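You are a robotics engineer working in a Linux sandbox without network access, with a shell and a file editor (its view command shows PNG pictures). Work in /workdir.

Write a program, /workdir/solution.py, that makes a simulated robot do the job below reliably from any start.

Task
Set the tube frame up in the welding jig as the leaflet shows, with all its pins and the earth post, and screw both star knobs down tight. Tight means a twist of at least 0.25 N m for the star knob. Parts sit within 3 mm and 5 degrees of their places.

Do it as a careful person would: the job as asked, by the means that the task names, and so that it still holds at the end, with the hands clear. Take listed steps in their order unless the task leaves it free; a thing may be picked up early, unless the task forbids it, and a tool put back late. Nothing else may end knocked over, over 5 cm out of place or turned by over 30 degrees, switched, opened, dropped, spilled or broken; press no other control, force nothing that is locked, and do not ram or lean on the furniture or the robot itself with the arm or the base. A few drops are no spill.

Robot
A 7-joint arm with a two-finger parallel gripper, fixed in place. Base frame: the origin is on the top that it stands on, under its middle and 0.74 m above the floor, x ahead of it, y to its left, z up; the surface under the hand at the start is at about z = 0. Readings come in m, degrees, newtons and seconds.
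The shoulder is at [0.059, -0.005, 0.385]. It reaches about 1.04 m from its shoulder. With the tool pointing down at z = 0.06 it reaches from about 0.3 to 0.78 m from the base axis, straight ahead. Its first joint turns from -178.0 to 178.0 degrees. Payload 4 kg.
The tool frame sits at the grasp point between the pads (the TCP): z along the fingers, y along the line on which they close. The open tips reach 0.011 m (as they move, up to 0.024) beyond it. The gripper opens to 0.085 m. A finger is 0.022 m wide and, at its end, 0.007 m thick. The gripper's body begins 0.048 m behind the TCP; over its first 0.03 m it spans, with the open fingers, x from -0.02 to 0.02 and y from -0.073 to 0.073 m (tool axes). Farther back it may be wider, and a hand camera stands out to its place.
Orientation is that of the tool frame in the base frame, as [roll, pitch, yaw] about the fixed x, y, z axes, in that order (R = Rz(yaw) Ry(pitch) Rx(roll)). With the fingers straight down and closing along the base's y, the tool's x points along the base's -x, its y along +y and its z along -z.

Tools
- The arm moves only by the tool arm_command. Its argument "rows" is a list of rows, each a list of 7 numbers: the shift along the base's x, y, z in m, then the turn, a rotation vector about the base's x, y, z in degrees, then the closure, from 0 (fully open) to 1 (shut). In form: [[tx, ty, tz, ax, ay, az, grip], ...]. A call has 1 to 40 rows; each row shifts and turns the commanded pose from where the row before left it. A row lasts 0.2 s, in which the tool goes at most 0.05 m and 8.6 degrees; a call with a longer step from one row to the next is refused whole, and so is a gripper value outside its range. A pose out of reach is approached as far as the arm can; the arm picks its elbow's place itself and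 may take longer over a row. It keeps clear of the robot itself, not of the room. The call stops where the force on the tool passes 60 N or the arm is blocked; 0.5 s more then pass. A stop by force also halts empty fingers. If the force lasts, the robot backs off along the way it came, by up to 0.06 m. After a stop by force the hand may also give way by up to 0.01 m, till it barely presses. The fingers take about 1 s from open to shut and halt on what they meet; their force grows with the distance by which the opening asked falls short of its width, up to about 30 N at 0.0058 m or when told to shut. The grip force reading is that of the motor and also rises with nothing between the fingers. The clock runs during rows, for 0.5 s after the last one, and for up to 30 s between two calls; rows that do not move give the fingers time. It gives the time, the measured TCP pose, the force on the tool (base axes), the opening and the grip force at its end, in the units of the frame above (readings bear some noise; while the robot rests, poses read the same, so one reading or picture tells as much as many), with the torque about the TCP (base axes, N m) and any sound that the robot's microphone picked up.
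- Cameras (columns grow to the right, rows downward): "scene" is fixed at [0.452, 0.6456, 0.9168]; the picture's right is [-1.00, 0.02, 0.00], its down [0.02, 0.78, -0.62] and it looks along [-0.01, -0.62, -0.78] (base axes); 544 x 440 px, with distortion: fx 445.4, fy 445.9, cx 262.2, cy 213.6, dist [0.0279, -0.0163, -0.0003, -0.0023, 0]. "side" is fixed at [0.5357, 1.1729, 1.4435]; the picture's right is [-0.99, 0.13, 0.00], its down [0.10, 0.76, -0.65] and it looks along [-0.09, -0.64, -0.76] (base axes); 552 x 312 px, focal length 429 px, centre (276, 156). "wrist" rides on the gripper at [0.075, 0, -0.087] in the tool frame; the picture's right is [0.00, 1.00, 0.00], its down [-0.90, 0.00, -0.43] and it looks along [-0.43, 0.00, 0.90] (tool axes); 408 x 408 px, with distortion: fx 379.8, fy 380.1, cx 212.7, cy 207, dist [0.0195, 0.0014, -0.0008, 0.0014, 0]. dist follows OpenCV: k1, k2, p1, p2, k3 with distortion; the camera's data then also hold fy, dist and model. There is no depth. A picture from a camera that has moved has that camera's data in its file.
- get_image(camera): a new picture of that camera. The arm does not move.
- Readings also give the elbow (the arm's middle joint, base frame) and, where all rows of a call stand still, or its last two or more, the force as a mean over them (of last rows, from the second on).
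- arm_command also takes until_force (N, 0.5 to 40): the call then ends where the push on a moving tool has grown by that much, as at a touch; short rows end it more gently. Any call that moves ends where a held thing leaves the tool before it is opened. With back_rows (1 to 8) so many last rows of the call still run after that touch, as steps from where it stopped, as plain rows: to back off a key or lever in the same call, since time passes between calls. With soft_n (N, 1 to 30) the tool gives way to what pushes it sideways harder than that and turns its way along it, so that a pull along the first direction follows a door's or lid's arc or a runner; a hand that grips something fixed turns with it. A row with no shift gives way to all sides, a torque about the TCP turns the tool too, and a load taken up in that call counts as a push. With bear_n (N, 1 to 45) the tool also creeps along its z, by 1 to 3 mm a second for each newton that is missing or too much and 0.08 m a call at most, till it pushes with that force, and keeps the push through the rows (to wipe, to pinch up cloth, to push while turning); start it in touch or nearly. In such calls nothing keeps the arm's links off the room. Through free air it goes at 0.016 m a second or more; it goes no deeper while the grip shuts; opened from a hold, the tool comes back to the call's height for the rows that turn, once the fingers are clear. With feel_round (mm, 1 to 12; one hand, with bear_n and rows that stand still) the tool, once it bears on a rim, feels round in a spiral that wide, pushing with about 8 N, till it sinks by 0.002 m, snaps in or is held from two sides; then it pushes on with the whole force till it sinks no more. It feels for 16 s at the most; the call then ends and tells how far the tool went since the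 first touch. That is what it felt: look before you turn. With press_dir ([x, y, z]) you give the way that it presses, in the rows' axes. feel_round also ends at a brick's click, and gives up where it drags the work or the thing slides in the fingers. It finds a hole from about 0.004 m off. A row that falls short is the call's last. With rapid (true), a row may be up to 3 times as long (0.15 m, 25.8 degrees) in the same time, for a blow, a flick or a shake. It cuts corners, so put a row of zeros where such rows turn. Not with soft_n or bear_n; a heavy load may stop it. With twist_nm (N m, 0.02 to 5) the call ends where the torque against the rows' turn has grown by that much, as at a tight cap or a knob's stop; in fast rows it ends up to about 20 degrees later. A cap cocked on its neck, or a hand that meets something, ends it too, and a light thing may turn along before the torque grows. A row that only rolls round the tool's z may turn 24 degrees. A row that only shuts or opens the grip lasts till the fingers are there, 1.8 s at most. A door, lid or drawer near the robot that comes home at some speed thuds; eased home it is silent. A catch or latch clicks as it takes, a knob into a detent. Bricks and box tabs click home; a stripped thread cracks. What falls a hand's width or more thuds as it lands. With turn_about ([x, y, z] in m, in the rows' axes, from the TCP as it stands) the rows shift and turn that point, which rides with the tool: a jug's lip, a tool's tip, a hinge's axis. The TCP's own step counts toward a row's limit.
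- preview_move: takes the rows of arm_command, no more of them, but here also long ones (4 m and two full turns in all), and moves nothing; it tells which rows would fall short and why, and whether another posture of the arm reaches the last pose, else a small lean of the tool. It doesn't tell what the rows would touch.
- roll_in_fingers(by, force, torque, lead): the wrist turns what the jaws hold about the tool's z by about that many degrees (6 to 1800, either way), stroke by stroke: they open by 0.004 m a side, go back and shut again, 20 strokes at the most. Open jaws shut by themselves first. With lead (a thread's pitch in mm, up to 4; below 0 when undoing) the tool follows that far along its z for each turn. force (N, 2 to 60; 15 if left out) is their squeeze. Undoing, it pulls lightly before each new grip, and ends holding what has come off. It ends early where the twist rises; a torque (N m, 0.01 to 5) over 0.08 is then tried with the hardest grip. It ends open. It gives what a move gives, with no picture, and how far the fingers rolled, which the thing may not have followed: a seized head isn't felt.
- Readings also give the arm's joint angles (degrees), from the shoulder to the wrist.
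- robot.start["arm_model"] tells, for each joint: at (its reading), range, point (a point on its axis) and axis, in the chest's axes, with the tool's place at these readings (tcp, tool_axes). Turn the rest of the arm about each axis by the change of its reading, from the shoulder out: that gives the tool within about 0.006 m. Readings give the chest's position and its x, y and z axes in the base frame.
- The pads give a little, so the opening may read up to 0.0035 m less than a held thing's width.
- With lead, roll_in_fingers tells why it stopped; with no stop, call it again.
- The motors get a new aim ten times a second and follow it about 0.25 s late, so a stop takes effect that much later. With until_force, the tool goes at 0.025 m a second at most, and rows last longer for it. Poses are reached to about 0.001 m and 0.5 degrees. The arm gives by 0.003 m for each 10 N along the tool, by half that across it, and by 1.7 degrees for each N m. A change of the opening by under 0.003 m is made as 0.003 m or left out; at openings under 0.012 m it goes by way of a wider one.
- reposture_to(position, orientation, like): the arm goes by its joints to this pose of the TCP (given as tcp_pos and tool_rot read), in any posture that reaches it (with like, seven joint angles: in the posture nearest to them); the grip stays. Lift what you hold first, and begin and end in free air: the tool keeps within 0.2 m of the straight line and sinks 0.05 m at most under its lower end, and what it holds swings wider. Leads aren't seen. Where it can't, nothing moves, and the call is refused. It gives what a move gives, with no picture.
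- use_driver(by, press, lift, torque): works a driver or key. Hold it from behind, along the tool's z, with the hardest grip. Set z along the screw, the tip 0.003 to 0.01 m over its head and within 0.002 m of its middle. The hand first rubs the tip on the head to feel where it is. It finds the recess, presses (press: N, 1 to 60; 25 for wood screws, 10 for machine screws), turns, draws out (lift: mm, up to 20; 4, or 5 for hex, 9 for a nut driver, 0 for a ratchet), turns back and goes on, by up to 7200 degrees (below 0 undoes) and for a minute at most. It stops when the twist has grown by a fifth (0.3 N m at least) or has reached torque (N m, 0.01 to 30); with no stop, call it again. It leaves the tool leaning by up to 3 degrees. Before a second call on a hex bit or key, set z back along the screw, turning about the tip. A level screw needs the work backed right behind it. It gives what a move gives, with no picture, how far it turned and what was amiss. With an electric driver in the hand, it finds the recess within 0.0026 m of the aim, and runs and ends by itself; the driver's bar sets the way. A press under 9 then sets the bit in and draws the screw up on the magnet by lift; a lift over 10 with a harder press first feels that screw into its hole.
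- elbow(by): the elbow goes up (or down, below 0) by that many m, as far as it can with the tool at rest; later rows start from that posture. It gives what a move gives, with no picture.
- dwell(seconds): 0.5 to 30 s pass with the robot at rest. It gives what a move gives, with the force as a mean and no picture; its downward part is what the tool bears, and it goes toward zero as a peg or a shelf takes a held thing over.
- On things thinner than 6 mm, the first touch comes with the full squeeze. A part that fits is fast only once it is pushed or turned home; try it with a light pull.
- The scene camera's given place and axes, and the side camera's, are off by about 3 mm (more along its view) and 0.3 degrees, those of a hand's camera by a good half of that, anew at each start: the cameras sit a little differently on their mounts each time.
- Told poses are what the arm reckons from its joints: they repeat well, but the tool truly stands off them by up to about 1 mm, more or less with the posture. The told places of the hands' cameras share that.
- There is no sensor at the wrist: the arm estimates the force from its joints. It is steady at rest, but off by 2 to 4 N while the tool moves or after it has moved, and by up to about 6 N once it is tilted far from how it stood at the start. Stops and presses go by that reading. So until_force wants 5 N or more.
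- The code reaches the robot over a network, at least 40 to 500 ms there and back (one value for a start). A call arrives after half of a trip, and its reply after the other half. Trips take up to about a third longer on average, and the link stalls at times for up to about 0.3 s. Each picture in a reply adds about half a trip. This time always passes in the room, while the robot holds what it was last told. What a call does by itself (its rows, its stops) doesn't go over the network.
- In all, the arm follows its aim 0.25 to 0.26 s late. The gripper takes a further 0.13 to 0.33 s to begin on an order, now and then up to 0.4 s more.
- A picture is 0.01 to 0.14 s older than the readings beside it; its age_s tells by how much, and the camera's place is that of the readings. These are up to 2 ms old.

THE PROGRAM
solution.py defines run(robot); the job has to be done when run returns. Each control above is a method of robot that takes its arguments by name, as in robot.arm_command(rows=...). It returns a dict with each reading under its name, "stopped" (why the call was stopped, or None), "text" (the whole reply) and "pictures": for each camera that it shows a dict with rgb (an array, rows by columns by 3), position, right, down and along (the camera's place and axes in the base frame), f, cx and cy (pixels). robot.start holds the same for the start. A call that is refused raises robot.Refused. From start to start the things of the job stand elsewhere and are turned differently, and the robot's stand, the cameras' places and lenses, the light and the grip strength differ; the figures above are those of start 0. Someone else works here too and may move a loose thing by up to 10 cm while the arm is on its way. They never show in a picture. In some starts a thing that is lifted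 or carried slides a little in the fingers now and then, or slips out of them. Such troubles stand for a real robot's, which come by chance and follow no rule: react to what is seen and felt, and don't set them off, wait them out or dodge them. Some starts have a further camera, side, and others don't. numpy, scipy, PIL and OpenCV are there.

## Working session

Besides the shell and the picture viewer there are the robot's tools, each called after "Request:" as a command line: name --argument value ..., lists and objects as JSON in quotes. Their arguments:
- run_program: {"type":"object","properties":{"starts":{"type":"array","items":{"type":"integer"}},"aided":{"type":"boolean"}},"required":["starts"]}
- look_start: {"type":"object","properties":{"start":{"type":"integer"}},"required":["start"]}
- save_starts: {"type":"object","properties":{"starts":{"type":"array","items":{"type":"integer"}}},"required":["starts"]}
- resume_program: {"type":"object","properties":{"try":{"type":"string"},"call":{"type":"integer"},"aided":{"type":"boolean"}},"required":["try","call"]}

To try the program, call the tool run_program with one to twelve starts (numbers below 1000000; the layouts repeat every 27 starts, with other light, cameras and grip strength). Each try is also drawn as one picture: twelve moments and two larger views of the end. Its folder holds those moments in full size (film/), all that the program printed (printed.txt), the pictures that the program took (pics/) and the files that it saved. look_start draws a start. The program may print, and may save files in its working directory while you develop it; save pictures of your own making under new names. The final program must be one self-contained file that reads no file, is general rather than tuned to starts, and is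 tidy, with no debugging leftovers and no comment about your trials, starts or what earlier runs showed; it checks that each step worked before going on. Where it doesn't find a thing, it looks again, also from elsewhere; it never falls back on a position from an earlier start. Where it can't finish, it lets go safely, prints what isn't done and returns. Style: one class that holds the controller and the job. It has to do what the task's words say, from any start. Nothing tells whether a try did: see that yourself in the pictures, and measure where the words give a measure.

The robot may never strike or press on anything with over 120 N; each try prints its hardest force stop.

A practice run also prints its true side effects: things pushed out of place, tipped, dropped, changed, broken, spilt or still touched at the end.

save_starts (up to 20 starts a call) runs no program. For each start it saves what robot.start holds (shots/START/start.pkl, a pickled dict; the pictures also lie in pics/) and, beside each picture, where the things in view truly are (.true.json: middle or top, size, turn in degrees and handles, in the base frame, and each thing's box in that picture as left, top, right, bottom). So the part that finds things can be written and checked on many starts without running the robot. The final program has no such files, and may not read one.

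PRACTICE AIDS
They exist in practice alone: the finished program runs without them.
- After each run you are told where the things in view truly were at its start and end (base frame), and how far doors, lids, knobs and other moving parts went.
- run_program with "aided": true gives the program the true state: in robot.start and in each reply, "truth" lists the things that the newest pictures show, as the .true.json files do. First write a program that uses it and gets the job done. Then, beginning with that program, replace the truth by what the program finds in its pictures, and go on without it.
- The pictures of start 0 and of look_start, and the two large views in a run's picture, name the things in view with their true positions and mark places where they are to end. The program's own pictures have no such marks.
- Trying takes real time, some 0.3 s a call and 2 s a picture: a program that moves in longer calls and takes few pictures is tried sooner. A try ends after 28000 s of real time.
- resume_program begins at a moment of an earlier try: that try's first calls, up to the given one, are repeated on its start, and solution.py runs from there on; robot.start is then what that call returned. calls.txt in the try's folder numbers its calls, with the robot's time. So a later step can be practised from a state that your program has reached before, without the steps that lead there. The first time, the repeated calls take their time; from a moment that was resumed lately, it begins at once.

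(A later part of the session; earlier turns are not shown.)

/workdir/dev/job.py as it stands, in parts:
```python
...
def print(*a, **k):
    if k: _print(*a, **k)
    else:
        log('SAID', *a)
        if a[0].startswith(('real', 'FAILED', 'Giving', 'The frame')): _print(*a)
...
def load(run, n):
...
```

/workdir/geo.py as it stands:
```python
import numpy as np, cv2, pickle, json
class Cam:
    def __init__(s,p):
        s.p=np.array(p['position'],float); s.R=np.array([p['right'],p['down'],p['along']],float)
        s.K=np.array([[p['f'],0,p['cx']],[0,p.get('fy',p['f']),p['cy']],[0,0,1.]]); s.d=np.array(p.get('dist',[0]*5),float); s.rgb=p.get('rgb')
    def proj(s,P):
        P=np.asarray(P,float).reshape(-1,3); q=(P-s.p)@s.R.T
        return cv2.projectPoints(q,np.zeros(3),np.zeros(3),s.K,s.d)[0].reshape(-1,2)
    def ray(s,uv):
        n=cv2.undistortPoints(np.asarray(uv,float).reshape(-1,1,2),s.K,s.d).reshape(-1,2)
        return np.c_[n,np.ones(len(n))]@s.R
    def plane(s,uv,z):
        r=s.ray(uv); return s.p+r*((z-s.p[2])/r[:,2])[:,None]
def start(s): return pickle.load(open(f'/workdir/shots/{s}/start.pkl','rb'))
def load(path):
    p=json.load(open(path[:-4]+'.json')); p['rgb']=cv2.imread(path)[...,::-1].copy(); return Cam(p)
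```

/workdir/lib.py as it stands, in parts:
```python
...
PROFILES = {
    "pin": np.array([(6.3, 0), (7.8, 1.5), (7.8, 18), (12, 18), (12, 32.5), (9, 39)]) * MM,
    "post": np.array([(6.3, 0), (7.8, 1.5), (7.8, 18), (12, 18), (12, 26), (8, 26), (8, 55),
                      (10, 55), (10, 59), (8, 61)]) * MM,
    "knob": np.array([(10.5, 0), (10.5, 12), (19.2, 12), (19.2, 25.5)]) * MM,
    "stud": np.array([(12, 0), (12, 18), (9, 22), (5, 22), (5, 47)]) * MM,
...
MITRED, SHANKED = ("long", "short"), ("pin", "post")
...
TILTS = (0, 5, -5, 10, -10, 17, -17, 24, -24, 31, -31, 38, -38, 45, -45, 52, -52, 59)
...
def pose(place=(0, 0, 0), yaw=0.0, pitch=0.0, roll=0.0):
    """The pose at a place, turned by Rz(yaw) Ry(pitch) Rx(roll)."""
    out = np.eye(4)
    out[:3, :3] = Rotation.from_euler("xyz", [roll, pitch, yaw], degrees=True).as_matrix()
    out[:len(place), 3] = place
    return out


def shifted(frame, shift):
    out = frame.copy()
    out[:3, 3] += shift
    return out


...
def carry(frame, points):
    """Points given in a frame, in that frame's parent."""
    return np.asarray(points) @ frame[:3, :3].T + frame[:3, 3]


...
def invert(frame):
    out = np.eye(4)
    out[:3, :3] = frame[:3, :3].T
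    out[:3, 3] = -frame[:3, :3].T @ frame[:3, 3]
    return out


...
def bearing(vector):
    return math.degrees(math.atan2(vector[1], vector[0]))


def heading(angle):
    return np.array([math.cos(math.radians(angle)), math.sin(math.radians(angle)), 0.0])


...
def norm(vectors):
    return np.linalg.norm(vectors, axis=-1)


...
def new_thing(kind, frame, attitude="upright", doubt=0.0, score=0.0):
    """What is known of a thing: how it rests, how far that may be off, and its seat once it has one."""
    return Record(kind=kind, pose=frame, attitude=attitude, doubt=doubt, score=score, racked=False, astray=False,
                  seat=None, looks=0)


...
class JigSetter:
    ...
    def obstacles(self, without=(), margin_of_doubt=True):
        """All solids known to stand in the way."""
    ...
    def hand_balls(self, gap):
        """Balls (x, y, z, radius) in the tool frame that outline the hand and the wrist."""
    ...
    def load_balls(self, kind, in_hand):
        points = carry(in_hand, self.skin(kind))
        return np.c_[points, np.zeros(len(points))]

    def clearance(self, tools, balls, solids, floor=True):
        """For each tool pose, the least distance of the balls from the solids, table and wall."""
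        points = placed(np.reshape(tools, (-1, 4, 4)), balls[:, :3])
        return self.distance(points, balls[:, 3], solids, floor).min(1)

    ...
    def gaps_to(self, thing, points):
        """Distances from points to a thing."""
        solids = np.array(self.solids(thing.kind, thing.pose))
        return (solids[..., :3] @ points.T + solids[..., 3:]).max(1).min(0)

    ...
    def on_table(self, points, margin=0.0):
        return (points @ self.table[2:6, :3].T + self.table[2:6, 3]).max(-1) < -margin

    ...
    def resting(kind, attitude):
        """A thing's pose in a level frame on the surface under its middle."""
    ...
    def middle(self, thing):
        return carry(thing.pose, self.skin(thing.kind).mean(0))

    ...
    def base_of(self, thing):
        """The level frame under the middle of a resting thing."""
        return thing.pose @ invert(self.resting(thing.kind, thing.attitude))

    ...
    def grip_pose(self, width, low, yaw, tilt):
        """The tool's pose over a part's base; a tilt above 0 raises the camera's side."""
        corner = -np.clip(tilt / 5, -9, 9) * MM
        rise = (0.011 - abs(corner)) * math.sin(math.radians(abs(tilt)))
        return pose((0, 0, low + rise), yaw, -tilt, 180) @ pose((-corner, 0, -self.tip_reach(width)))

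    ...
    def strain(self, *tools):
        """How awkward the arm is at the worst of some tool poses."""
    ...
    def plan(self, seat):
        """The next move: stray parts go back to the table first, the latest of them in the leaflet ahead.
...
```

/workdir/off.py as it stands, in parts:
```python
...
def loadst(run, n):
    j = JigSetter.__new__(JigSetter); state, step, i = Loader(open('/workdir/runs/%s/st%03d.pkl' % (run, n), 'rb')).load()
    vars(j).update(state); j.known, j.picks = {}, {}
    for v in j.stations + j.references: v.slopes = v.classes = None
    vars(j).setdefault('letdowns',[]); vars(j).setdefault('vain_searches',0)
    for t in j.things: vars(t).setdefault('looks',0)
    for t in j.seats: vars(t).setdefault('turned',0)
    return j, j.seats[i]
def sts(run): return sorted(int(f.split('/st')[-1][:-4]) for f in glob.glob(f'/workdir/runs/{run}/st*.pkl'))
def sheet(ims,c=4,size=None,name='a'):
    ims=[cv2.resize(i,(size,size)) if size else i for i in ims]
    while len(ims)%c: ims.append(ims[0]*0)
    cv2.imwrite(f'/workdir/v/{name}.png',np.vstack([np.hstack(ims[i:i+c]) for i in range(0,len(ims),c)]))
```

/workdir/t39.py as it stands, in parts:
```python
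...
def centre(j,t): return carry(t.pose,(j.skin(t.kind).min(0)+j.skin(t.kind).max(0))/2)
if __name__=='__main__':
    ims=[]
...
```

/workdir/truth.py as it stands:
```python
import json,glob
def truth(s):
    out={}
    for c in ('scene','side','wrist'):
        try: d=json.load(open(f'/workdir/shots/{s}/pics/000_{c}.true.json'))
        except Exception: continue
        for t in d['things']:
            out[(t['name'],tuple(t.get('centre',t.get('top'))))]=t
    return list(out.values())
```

View /workdir/v/a.png

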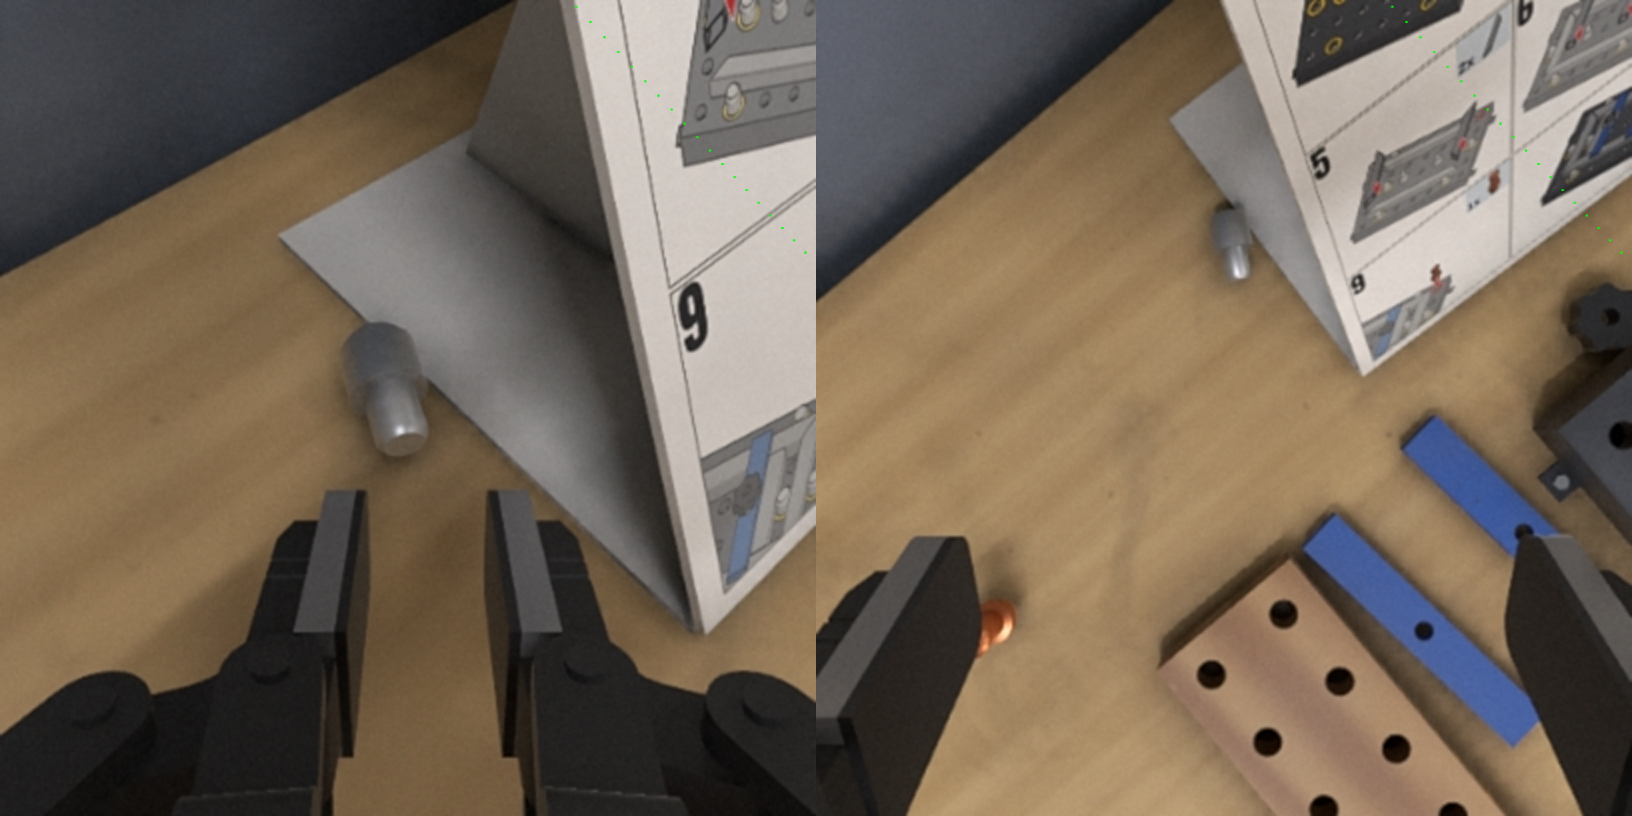

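```bash
cd /workdir; export OMP_NUM_THREADS=1; cat > t67.py <<'E'
from off import *
import time
j,seat=loadst('036_start58',349)
j.things=[t for t in j.things if not (t.kind=='pin' and not t.seat)]
rest=j.resting('pin','lying')
t=new_thing('pin',pose((0.642,0.344,j.level),-25)@rest,'lying',0.001); j.things.append(t)
print(j.middle(t),t.pose[:3,2])
lf=[t for t in j.things if t.kind=='leaflet'][0]
skin=carry(t.pose,j.skin('pin'))
print('gap',j.gaps_to(lf,skin).min())
top=pose(skin[skin[:,2]>skin[:,2].max()-0.003].mean(0)); print(top[:3,3], carry(invert(lf.pose),top[:3,3]))
solids=j.obstacles([t],False)
for yaw in range(0,360,15):
    row=[]
    for tilt in sorted(TILTS):
        tool=top@j.grip_pose(0,0,yaw,tilt)
        c=j.clearance([tool],j.hand_balls(0),solids)[0]
        s=j.strain(tool) if c>0.0 else -1
        row.append('   .   ' if c<=0 else '%2.0f/%4.1f'%(c*1000,min(s,99)))
    print('%3d'%yaw,' '.join(row))
print(sorted(TILTS))
E
python t67.py
```

```text
[0.6408 0.3446 0.012 ] [ 0.9063 -0.4226  0.    ]
gap 0.00036572215908836636
[0.6472 0.3416 0.023 ] [-0.2242  0.1133  0.023 ]
  0    .       .       .       .       .       .       .       .       .       .       .       .       .       .       .       .       .       .   
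 15    .       .       .       .       .       .       .       .       .       .       .       .       .       .       .       .       .       .   
 30    .       .       .       .       .       .       .       .       .       .       .       .       .       .       .       .       .       .   
 45    .       .       .       .       .       .       .       .       .       .       .       .       .       .       .       .       .       .   
 60    .       .       .       .       .       .       .       .       .       .       .       .       .       .       .       .       .       .   
 75  1/99.0    .       .       .       .       .       .       .       .       .       .       .       .       .       .       .       .       .   
 90  2/99.0    .       .       .       .       .       .       .       .       .       .       .       .       .       .       .       .       .   
105  0/99.0    .       .       .       .       .       .       .       .       .       .       .       .       .       .       .       .       .   
120  0/99.0    .       .       .       .       .       .       .       .       .       .       .       .       .       .       .       .       .   
135  1/ 0.4    .       .       .       .       .       .       .       .       .       .       .       .       .       .       .       .       .   
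150    .       .       .       .       .       .       .       .       .       .       .       .       .       .       .       .       .       .   
165    .       .       .       .       .       .       .       .       .       .       .       .       .       .       .       .       .       .   
180    .       .       .       .       .       .       .       .       .       .       .       .       .       .       .       .       .       .   
195    .       .       .       .       .       .       .       .       .       .       .       .       .       .       .       .       .       .   
210    .       .       .       .       .       .       .       .       .       .       .       .       .       .       .       .       .       .   
225    .       .       .       .       .       .       .       .       .       .       .       .       .       .       .       .       .       .   
240    .       .       .       .       .       .       .       .       .       .       .       .       .       .       .       .       .       .   
255    .       .       .       .       .       .       .       .       .       .       .       .       .       .       .       .     1/99.0  3/99.0
270    .       .       .       .       .       .       .       .       .       .       .       .       .       .       .       .     2/99.0  4/99.0
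285    .       .       .       .       .       .       .       .       .       .       .       .       .       .       .       .     0/99.0  2/99.0
300    .       .       .       .       .       .       .       .       .       .       .       .       .       .       .       .     0/99.0  2/99.0
315    .       .       .       .       .       .       .       .       .       .       .       .       .       .       .       .     1/ 1.3  2/ 1.5
330    .       .       .       .       .       .       .       .       .       .       .       .       .       .       .       .       .       .   
345    .       .       .       .       .       .       .       .       .       .       .       .       .       .       .       .       .       .   
[-52, -45, -38, -31, -24, -17, -10, -5, 0, 5, 10, 17, 24, 31, 38, 45, 52, 59]
```

```bash
cd /workdir; export OMP_NUM_THREADS=1; for d in runs/035_* runs/036_*; do echo -n "$(basename $d):$(ls $d/st*.pkl 2>/dev/null | wc -l) "; done; echo; cat > t68.py <<'E'
"""dead-zone sweep: shove the part that is wanted, then plan till it can be picked"""
from off import *
import time,sys,copy,os
def cases(run,rng,count):
    S={}
    for n in sts(run):
        j,seat=loadst(run,n); i=[x is seat for x in j.seats].index(True)
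        S.setdefault(i,n)
    j0,_=loadst(run,S[0])
    for c in range(count):
        i=int(rng.choice([7,7,7,7,7,7,9,11,13,15,17,17,18]))
        if i not in S: continue
        j,seat=loadst(run,S[i]); kind=seat.kind
        src=[t for t in j0.things if t.kind==kind and not t.racked]
        if not src: continue
        j.things=[t for t in j.things if not (t.kind==kind and not t.seat)]
        for _ in range(50):
            s=src[rng.integers(len(src))]
            att=s.attitude
            if kind in SHANKED and rng.uniform()<0.8: att='lying'
            b=j.base_of(s); yaw=bearing(b[:,0])+(rng.uniform(0,360) if kind in PROFILES else rng.normal()*12)
            p=b[:3,3]+heading(rng.uniform(0,360))*rng.uniform(0.055,0.1); p[2]=j.level
            t=new_thing(kind,pose(p,yaw)@j.resting(kind,att),att,0.0015)
            sk=carry(t.pose,j.skin(kind))
            if j.on_table(sk,0.0).all() and j.clearance([t.pose],j.load_balls(kind,np.eye(4)),j.obstacles((),False),False)[0]>0.0005 and min(j.gaps_to(t,carry(o.pose,j.skin(o.kind))).min() for o in j.things if o.kind!='unseen')>0: break
        else: continue
        j.things.append(t); yield i,S[i],j,seat,t
def through(j,seat,t):
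    steps=[]
    for k in range(6):
        try: p=j.plan(seat)
        except Setback as e: return steps+['FAIL']
        if p.slide is not None:
            steps.append('drag%d'%round(norm(p.slide)*1000)); p.thing.pose=shifted(p.thing.pose,p.slide)
        elif p.thing is t: return steps+['ok']
        else:
            steps.append('clear'); p.thing.pose=p.goal
    return steps+['FAIL']
if __name__=='__main__':
    part=int(sys.argv[1]); runs=[os.path.basename(d) for d in sorted(glob.glob('runs/035_*')+glob.glob('runs/036_*'))][part::2]
    out=[]
    for run in runs:
        rng=np.random.default_rng(int(run.split('start')[1])+int(sys.argv[3])*1000)
        for i,n,j,seat,t in cases(run,rng,int(sys.argv[2])):
            t0=time.time(); P=t.pose.copy(); sk=carry(t.pose,j.skin(t.kind))
            near=sorted((round(float(j.gaps_to(o,sk).min())*1000),o.kind) for o in j.things if o is not t)[:2]
            r=through(j,seat,t); out.append((run,n,t.kind,t.attitude,P,r))
            print(run,n,t.kind,t.attitude,(P[:2,3]*1000).round(),near,r,'%.0fs'%(time.time()-t0),flush=True)
        pickle.dump(out,open(f'v/sweep{sys.argv[3]}_{part}.pkl','wb'))
E
(timeout 560 python t68.py 0 30 1 > v/sw0.txt 2>&1 &) ; timeout 560 python t68.py 1 30 1 > v/sw1.txt 2>&1; cat v/sw0.txt v/sw1.txt | wc -l; grep -hv "\['ok'\]" v/sw0.txt v/sw1.txt | cut -c1-170
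```

```text
035_start45:23 035_start46:36 035_start47:27 035_start48:24 035_start49:21 035_start50:23 035_start51:34 035_start52:27 035_start53:22 035_start54:37 035_start55:30 035_start56:20 036_start57:25 036_start58:39 036_start59:24 036_start60:36 036_start61:23 036_start62:25 036_start63:29 036_start64:33 036_start65:25 036_start66:20 036_start67:21 036_start68:25 
358
035_start45 337 bar upright [815. -19.] [(27, 'rack'), (123, 'long')] ['drag80', 'ok'] 2s
035_start45 177 pin lying [ 785. -215.] [(33, 'leaflet'), (159, 'bar')] ['drag80', 'ok'] 4s
035_start47 417 bar upright [367. 708.] [(53, 'rack'), (211, 'knob')] ['drag80', 'ok'] 2s
035_start47 417 bar upright [378. 773.] [(110, 'rack'), (257, 'knob')] ['drag120', 'ok'] 3s
035_start47 417 bar upright [409. 795.] [(142, 'rack'), (251, 'long')] ['drag120', 'ok'] 3s
035_start51 429 bar upright [482. 235.] [(5, 'leaflet'), (61, 'short')] ['drag30', 'ok'] 3s
035_start53 176 pin lying [651. 538.] [(71, 'leaflet'), (125, 'bar')] ['drag80', 'ok'] 7s
035_start55 694 post lying [388. 594.] [(3, 'rack'), (193, 'long')] ['drag50', 'ok'] 3s
035_start55 419 bar upright [610. 441.] [(26, 'leaflet'), (92, 'rack')] ['drag20', 'ok'] 3s
035_start48 199 pin lying [850. 297.] [(171, 'rack'), (303, 'bar')] ['drag120', 'ok'] 8s
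035_start50 195 pin lying [ 813. -146.] [(125, 'leaflet'), (175, 'bar')] ['drag80', 'ok'] 8s
035_start50 195 pin lying [827. 148.] [(4, 'post'), (65, 'rack')] ['clear', 'ok'] 4s
035_start52 177 pin lying [426. 318.] [(5, 'jig'), (6, 'bar')] ['clear', 'ok'] 16s
035_start54 200 pin lying [639. -38.] [(5, 'leaflet'), (38, 'bar')] ['clear', 'drag30', 'ok'] 14s
035_start54 200 pin lying [ 750. -192.] [(16, 'leaflet'), (100, 'bar')] ['FAIL'] 6s
035_start54 200 pin lying [ 794. -182.] [(22, 'leaflet'), (97, 'bar')] ['FAIL'] 6s
```

```bash
cd /workdir; grep -n "EASEL\|leaflet\|furniture()\|obstacles(\|self.solids(" src/c_*.py src/d_*.py src/e_*.py src/f_*.py | cut -c1-190; cat src/c_move.py
```

```text
src/d_view.py:131:        solids = self.obstacles(without, False)
src/d_view.py:213:        solids = self.furniture()
src/e_fit.py:28:        body = self.solids(kind, np.eye(4), min)
src/e_fit.py:48:        elif kind == "leaflet":
src/e_fit.py:49:            edges = ring_of(np.c_[np.array([-1, 1, 1, -1]) * EASEL_WIDTH / 2, EASEL[[5, 5, 4, 4]]])
src/f_find.py:20:        solids = self.obstacles()
src/f_find.py:105:        solids = self.furniture()
src/f_find.py:131:    def find_leaflet(self, views):
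src/f_find.py:132:        """The leaflet's easel, by the white margin of its board, or None."""
src/f_find.py:134:            foot, top = EASEL[[5, 4]] + np.outer((inset, -inset), unit(EASEL[4] - EASEL[5]))
src/f_find.py:135:            corners = np.c_[np.array([-1, 1, 1, -1]) * (EASEL_WIDTH / 2 - inset), [foot, foot, top, top]]
src/f_find.py:149:        frame = self.fit("leaflet", frames[0], views, leeway(5, 5, 0, 0, 0, 2), self.stand())
src/f_find.py:150:        edges = self.likeness("leaflet", frame, views, self.stand())[0]
src/f_find.py:151:        return new_thing("leaflet", frame, doubt=0.002, score=edges) if edges > 0.3 else None
src/f_find.py:170:                blob = thing.score - self.likeness(thing.kind, thing.pose, views, self.furniture())[0]
src/f_find.py:190:        masks = [self.table_pixels(view, self.furniture()) for view in views]
src/f_find.py:211:        shown, sure = self.classify(view)[colour], self.table_pixels(view, self.obstacles((), False))
src/f_find.py:223:                     for solid in self.solids(thing.kind, thing.pose)]
src/f_find.py:225:                moved += self.solids("jig", self.jig.pose)
src/f_find.py:245:        skin, solids = skin[::1 + len(skin) // 50], self.obstacles((), False)
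src/f_find.py:270:        fits, solids = sorted(fits, key=lambda thing: -thing.score)[:3], self.furniture()
src/f_find.py:396:        """Finds the jig, the table, the leaflet, the rack and the parts."""
src/f_find.py:406:        self.things.append(self.find_leaflet(views) or behind)
src/f_find.py:455:        solids = self.furniture()

    # ------------------------------------------------------------------ moving

    def note(self, reading, aim=None):
        """Keeps a reading and the commanded pose, and checks the grip. Tells whether the arm followed."""
        self.reading = reading
        self.tool = pose(reading["tcp_pos"], *reading["tool_rot"][::-1])
        self.gap = reading["finger_gap"]
        followed = aim is not None and not reading["stopped"] and norm(aim[:3, 3] - self.tool[:3, 3]) < 0.008
        self.aim = aim if followed else self.tool
        if self.held and not self.spans(self.held.width):
            held, self.held = self.held, None
            self.set_gap(0)
            if self.gap > 0.005:
                self.held, held.width = held, self.gap
            raise Setback("it has slipped")
        return followed

    def spans(self, width):
        return -0.0045 < self.gap - width < 0.002

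    def command(self, tools, **options):
        """Moves through some poses, a row for each. Tells whether it got there without a stop."""
        aim, rows = self.aim, []
        for tool in tools:
            shift, turn = np.round(tool[:3, 3] - aim[:3, 3], 4), np.round(turn_between(aim, tool), 1)
            aim = stepped(aim, shift, turn)
            rows.append(np.r_[shift, turn, self.closure].tolist())
        try:
            reading = self.robot.arm_command(rows=rows, **options)
        except self.robot.Refused as refusal:
            raise Setback(f"a move was refused: {refusal}") from None
        return self.note(reading, aim)

    def line(self, *goals, step=0.02, **options):
        """Moves in straight lines through some poses, with a short rest at each."""
        tools = []
        for here, goal in itertools.pairwise((self.aim, *goals)):
            shift, turn = goal[:3, 3] - here[:3, 3], turn_between(here, goal)
            count = min(40 // len(goals) - 1, math.ceil(max(norm(shift) / step, norm(turn) / 5, 1)))
            tools += [stepped(here, shift * share, turn * share) for share in np.arange(1, count + 1) / count] + [goal]
        return self.command(tools, **options)

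    def feel_to(self, *goals, force=8):
        """Moves slowly through some poses, ending at a touch. Tells whether there was none."""
        return self.line(*goals, step=0.005, until_force=force)

    def travel(self, goal):
        """Goes to a pose in free air, by the joints, round whatever stands in the way."""
        barred = []
        while len(barred) < 4:
            here, stops = np.array(self.reading["joint angles"]), []
            for stop in self.route(goal, barred):
                count = math.ceil(max(np.abs(stop - here) / (60, 60, 60, 60, 90, 60, 360)))
                stops += list(np.linspace(here, stop, max(count, 1) + 1)[1:])
                here = stop
            for tool, stop in zip([*self.forward(stops)[0][:-1], goal], stops):
                if not self.repose(tool, stop):
                    barred.append(stop)
                    break
            else:
                return
        raise Setback("the arm found no way to the place")

    def repose(self, tool, joints, splits=4):
        """One stretch of a way by the joints, in halves if need be. Tells whether the robot took it."""
        angles = Rotation.from_matrix(tool[:3, :3]).as_euler("xyz", degrees=True)
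        try:
            reading = self.robot.reposture_to(position=tool[:3, 3].tolist(), orientation=angles.tolist(),
                                              like=joints.tolist())
        except self.robot.Refused:
            half = (joints + self.reading["joint angles"]) / 2
            return (splits > 0 and self.repose(self.forward(half)[0][0], half, splits - 1)
                    and self.repose(tool, joints, splits - 1))
        self.note(reading, tool)
        if reading["stopped"]:
            raise Setback(f"the arm was stopped: {reading['stopped']}")
        return True

    def set_gap(self, gap):
        self.closure = min(1.0, max(0.0, 1 - gap / FULL_GAP))
        self.command([self.aim])
```

```bash
cd /workdir; export OMP_NUM_THREADS=1; cat > t69.py <<'E'
from off import *
j,seat=loadst('036_start58',349)
lf=[t for t in j.things if t.kind=='leaflet'][0]
def ray(n,u,z):
    p=json.load(open(f'runs/043_start220/pics/{n}_wrist.json'))
    K=np.array([[p['f'],0,p['cx']],[0,p['fy'],p['cy']],[0,0,1]])
    x,y=cv2.undistortPoints(np.array([[u]],float),K,np.array(p['dist']))[0,0]
    d=np.array(p['right'])*x+np.array(p['down'])*y+np.array(p['along']); o=np.array(p['position'])
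    return carry(invert(lf.pose),o+d*(z-o[2])/d[2])*1000
for name,u in [('back corner',(139,118)),('gusset back',(234,76)),('gusset mid',(303,128)),('front corner',(352,316))]:
    print(name,ray(235,u,0.002))
ims=[]
for n,c in [(235,(150,130)),(235,(330,290)),(268,(190,200)),(243,(140,90))]:
    im=cv2.imread(f'runs/043_start220/pics/{n}_wrist.png'); ims.append(cv2.resize(cv2.getRectSubPix(im,(120,120),c),None,fx=5,fy=5,interpolation=cv2.INTER_CUBIC))
sheet(ims,2)
E
python t69.py
```

```text
back corner [-211.8426  192.7002    2.0061]
gusset back [-127.4317  183.2286    2.0061]
gusset mid [-128.2282  108.7442    2.0061]
front corner [-209.4389    0.7649    2.0061]
```

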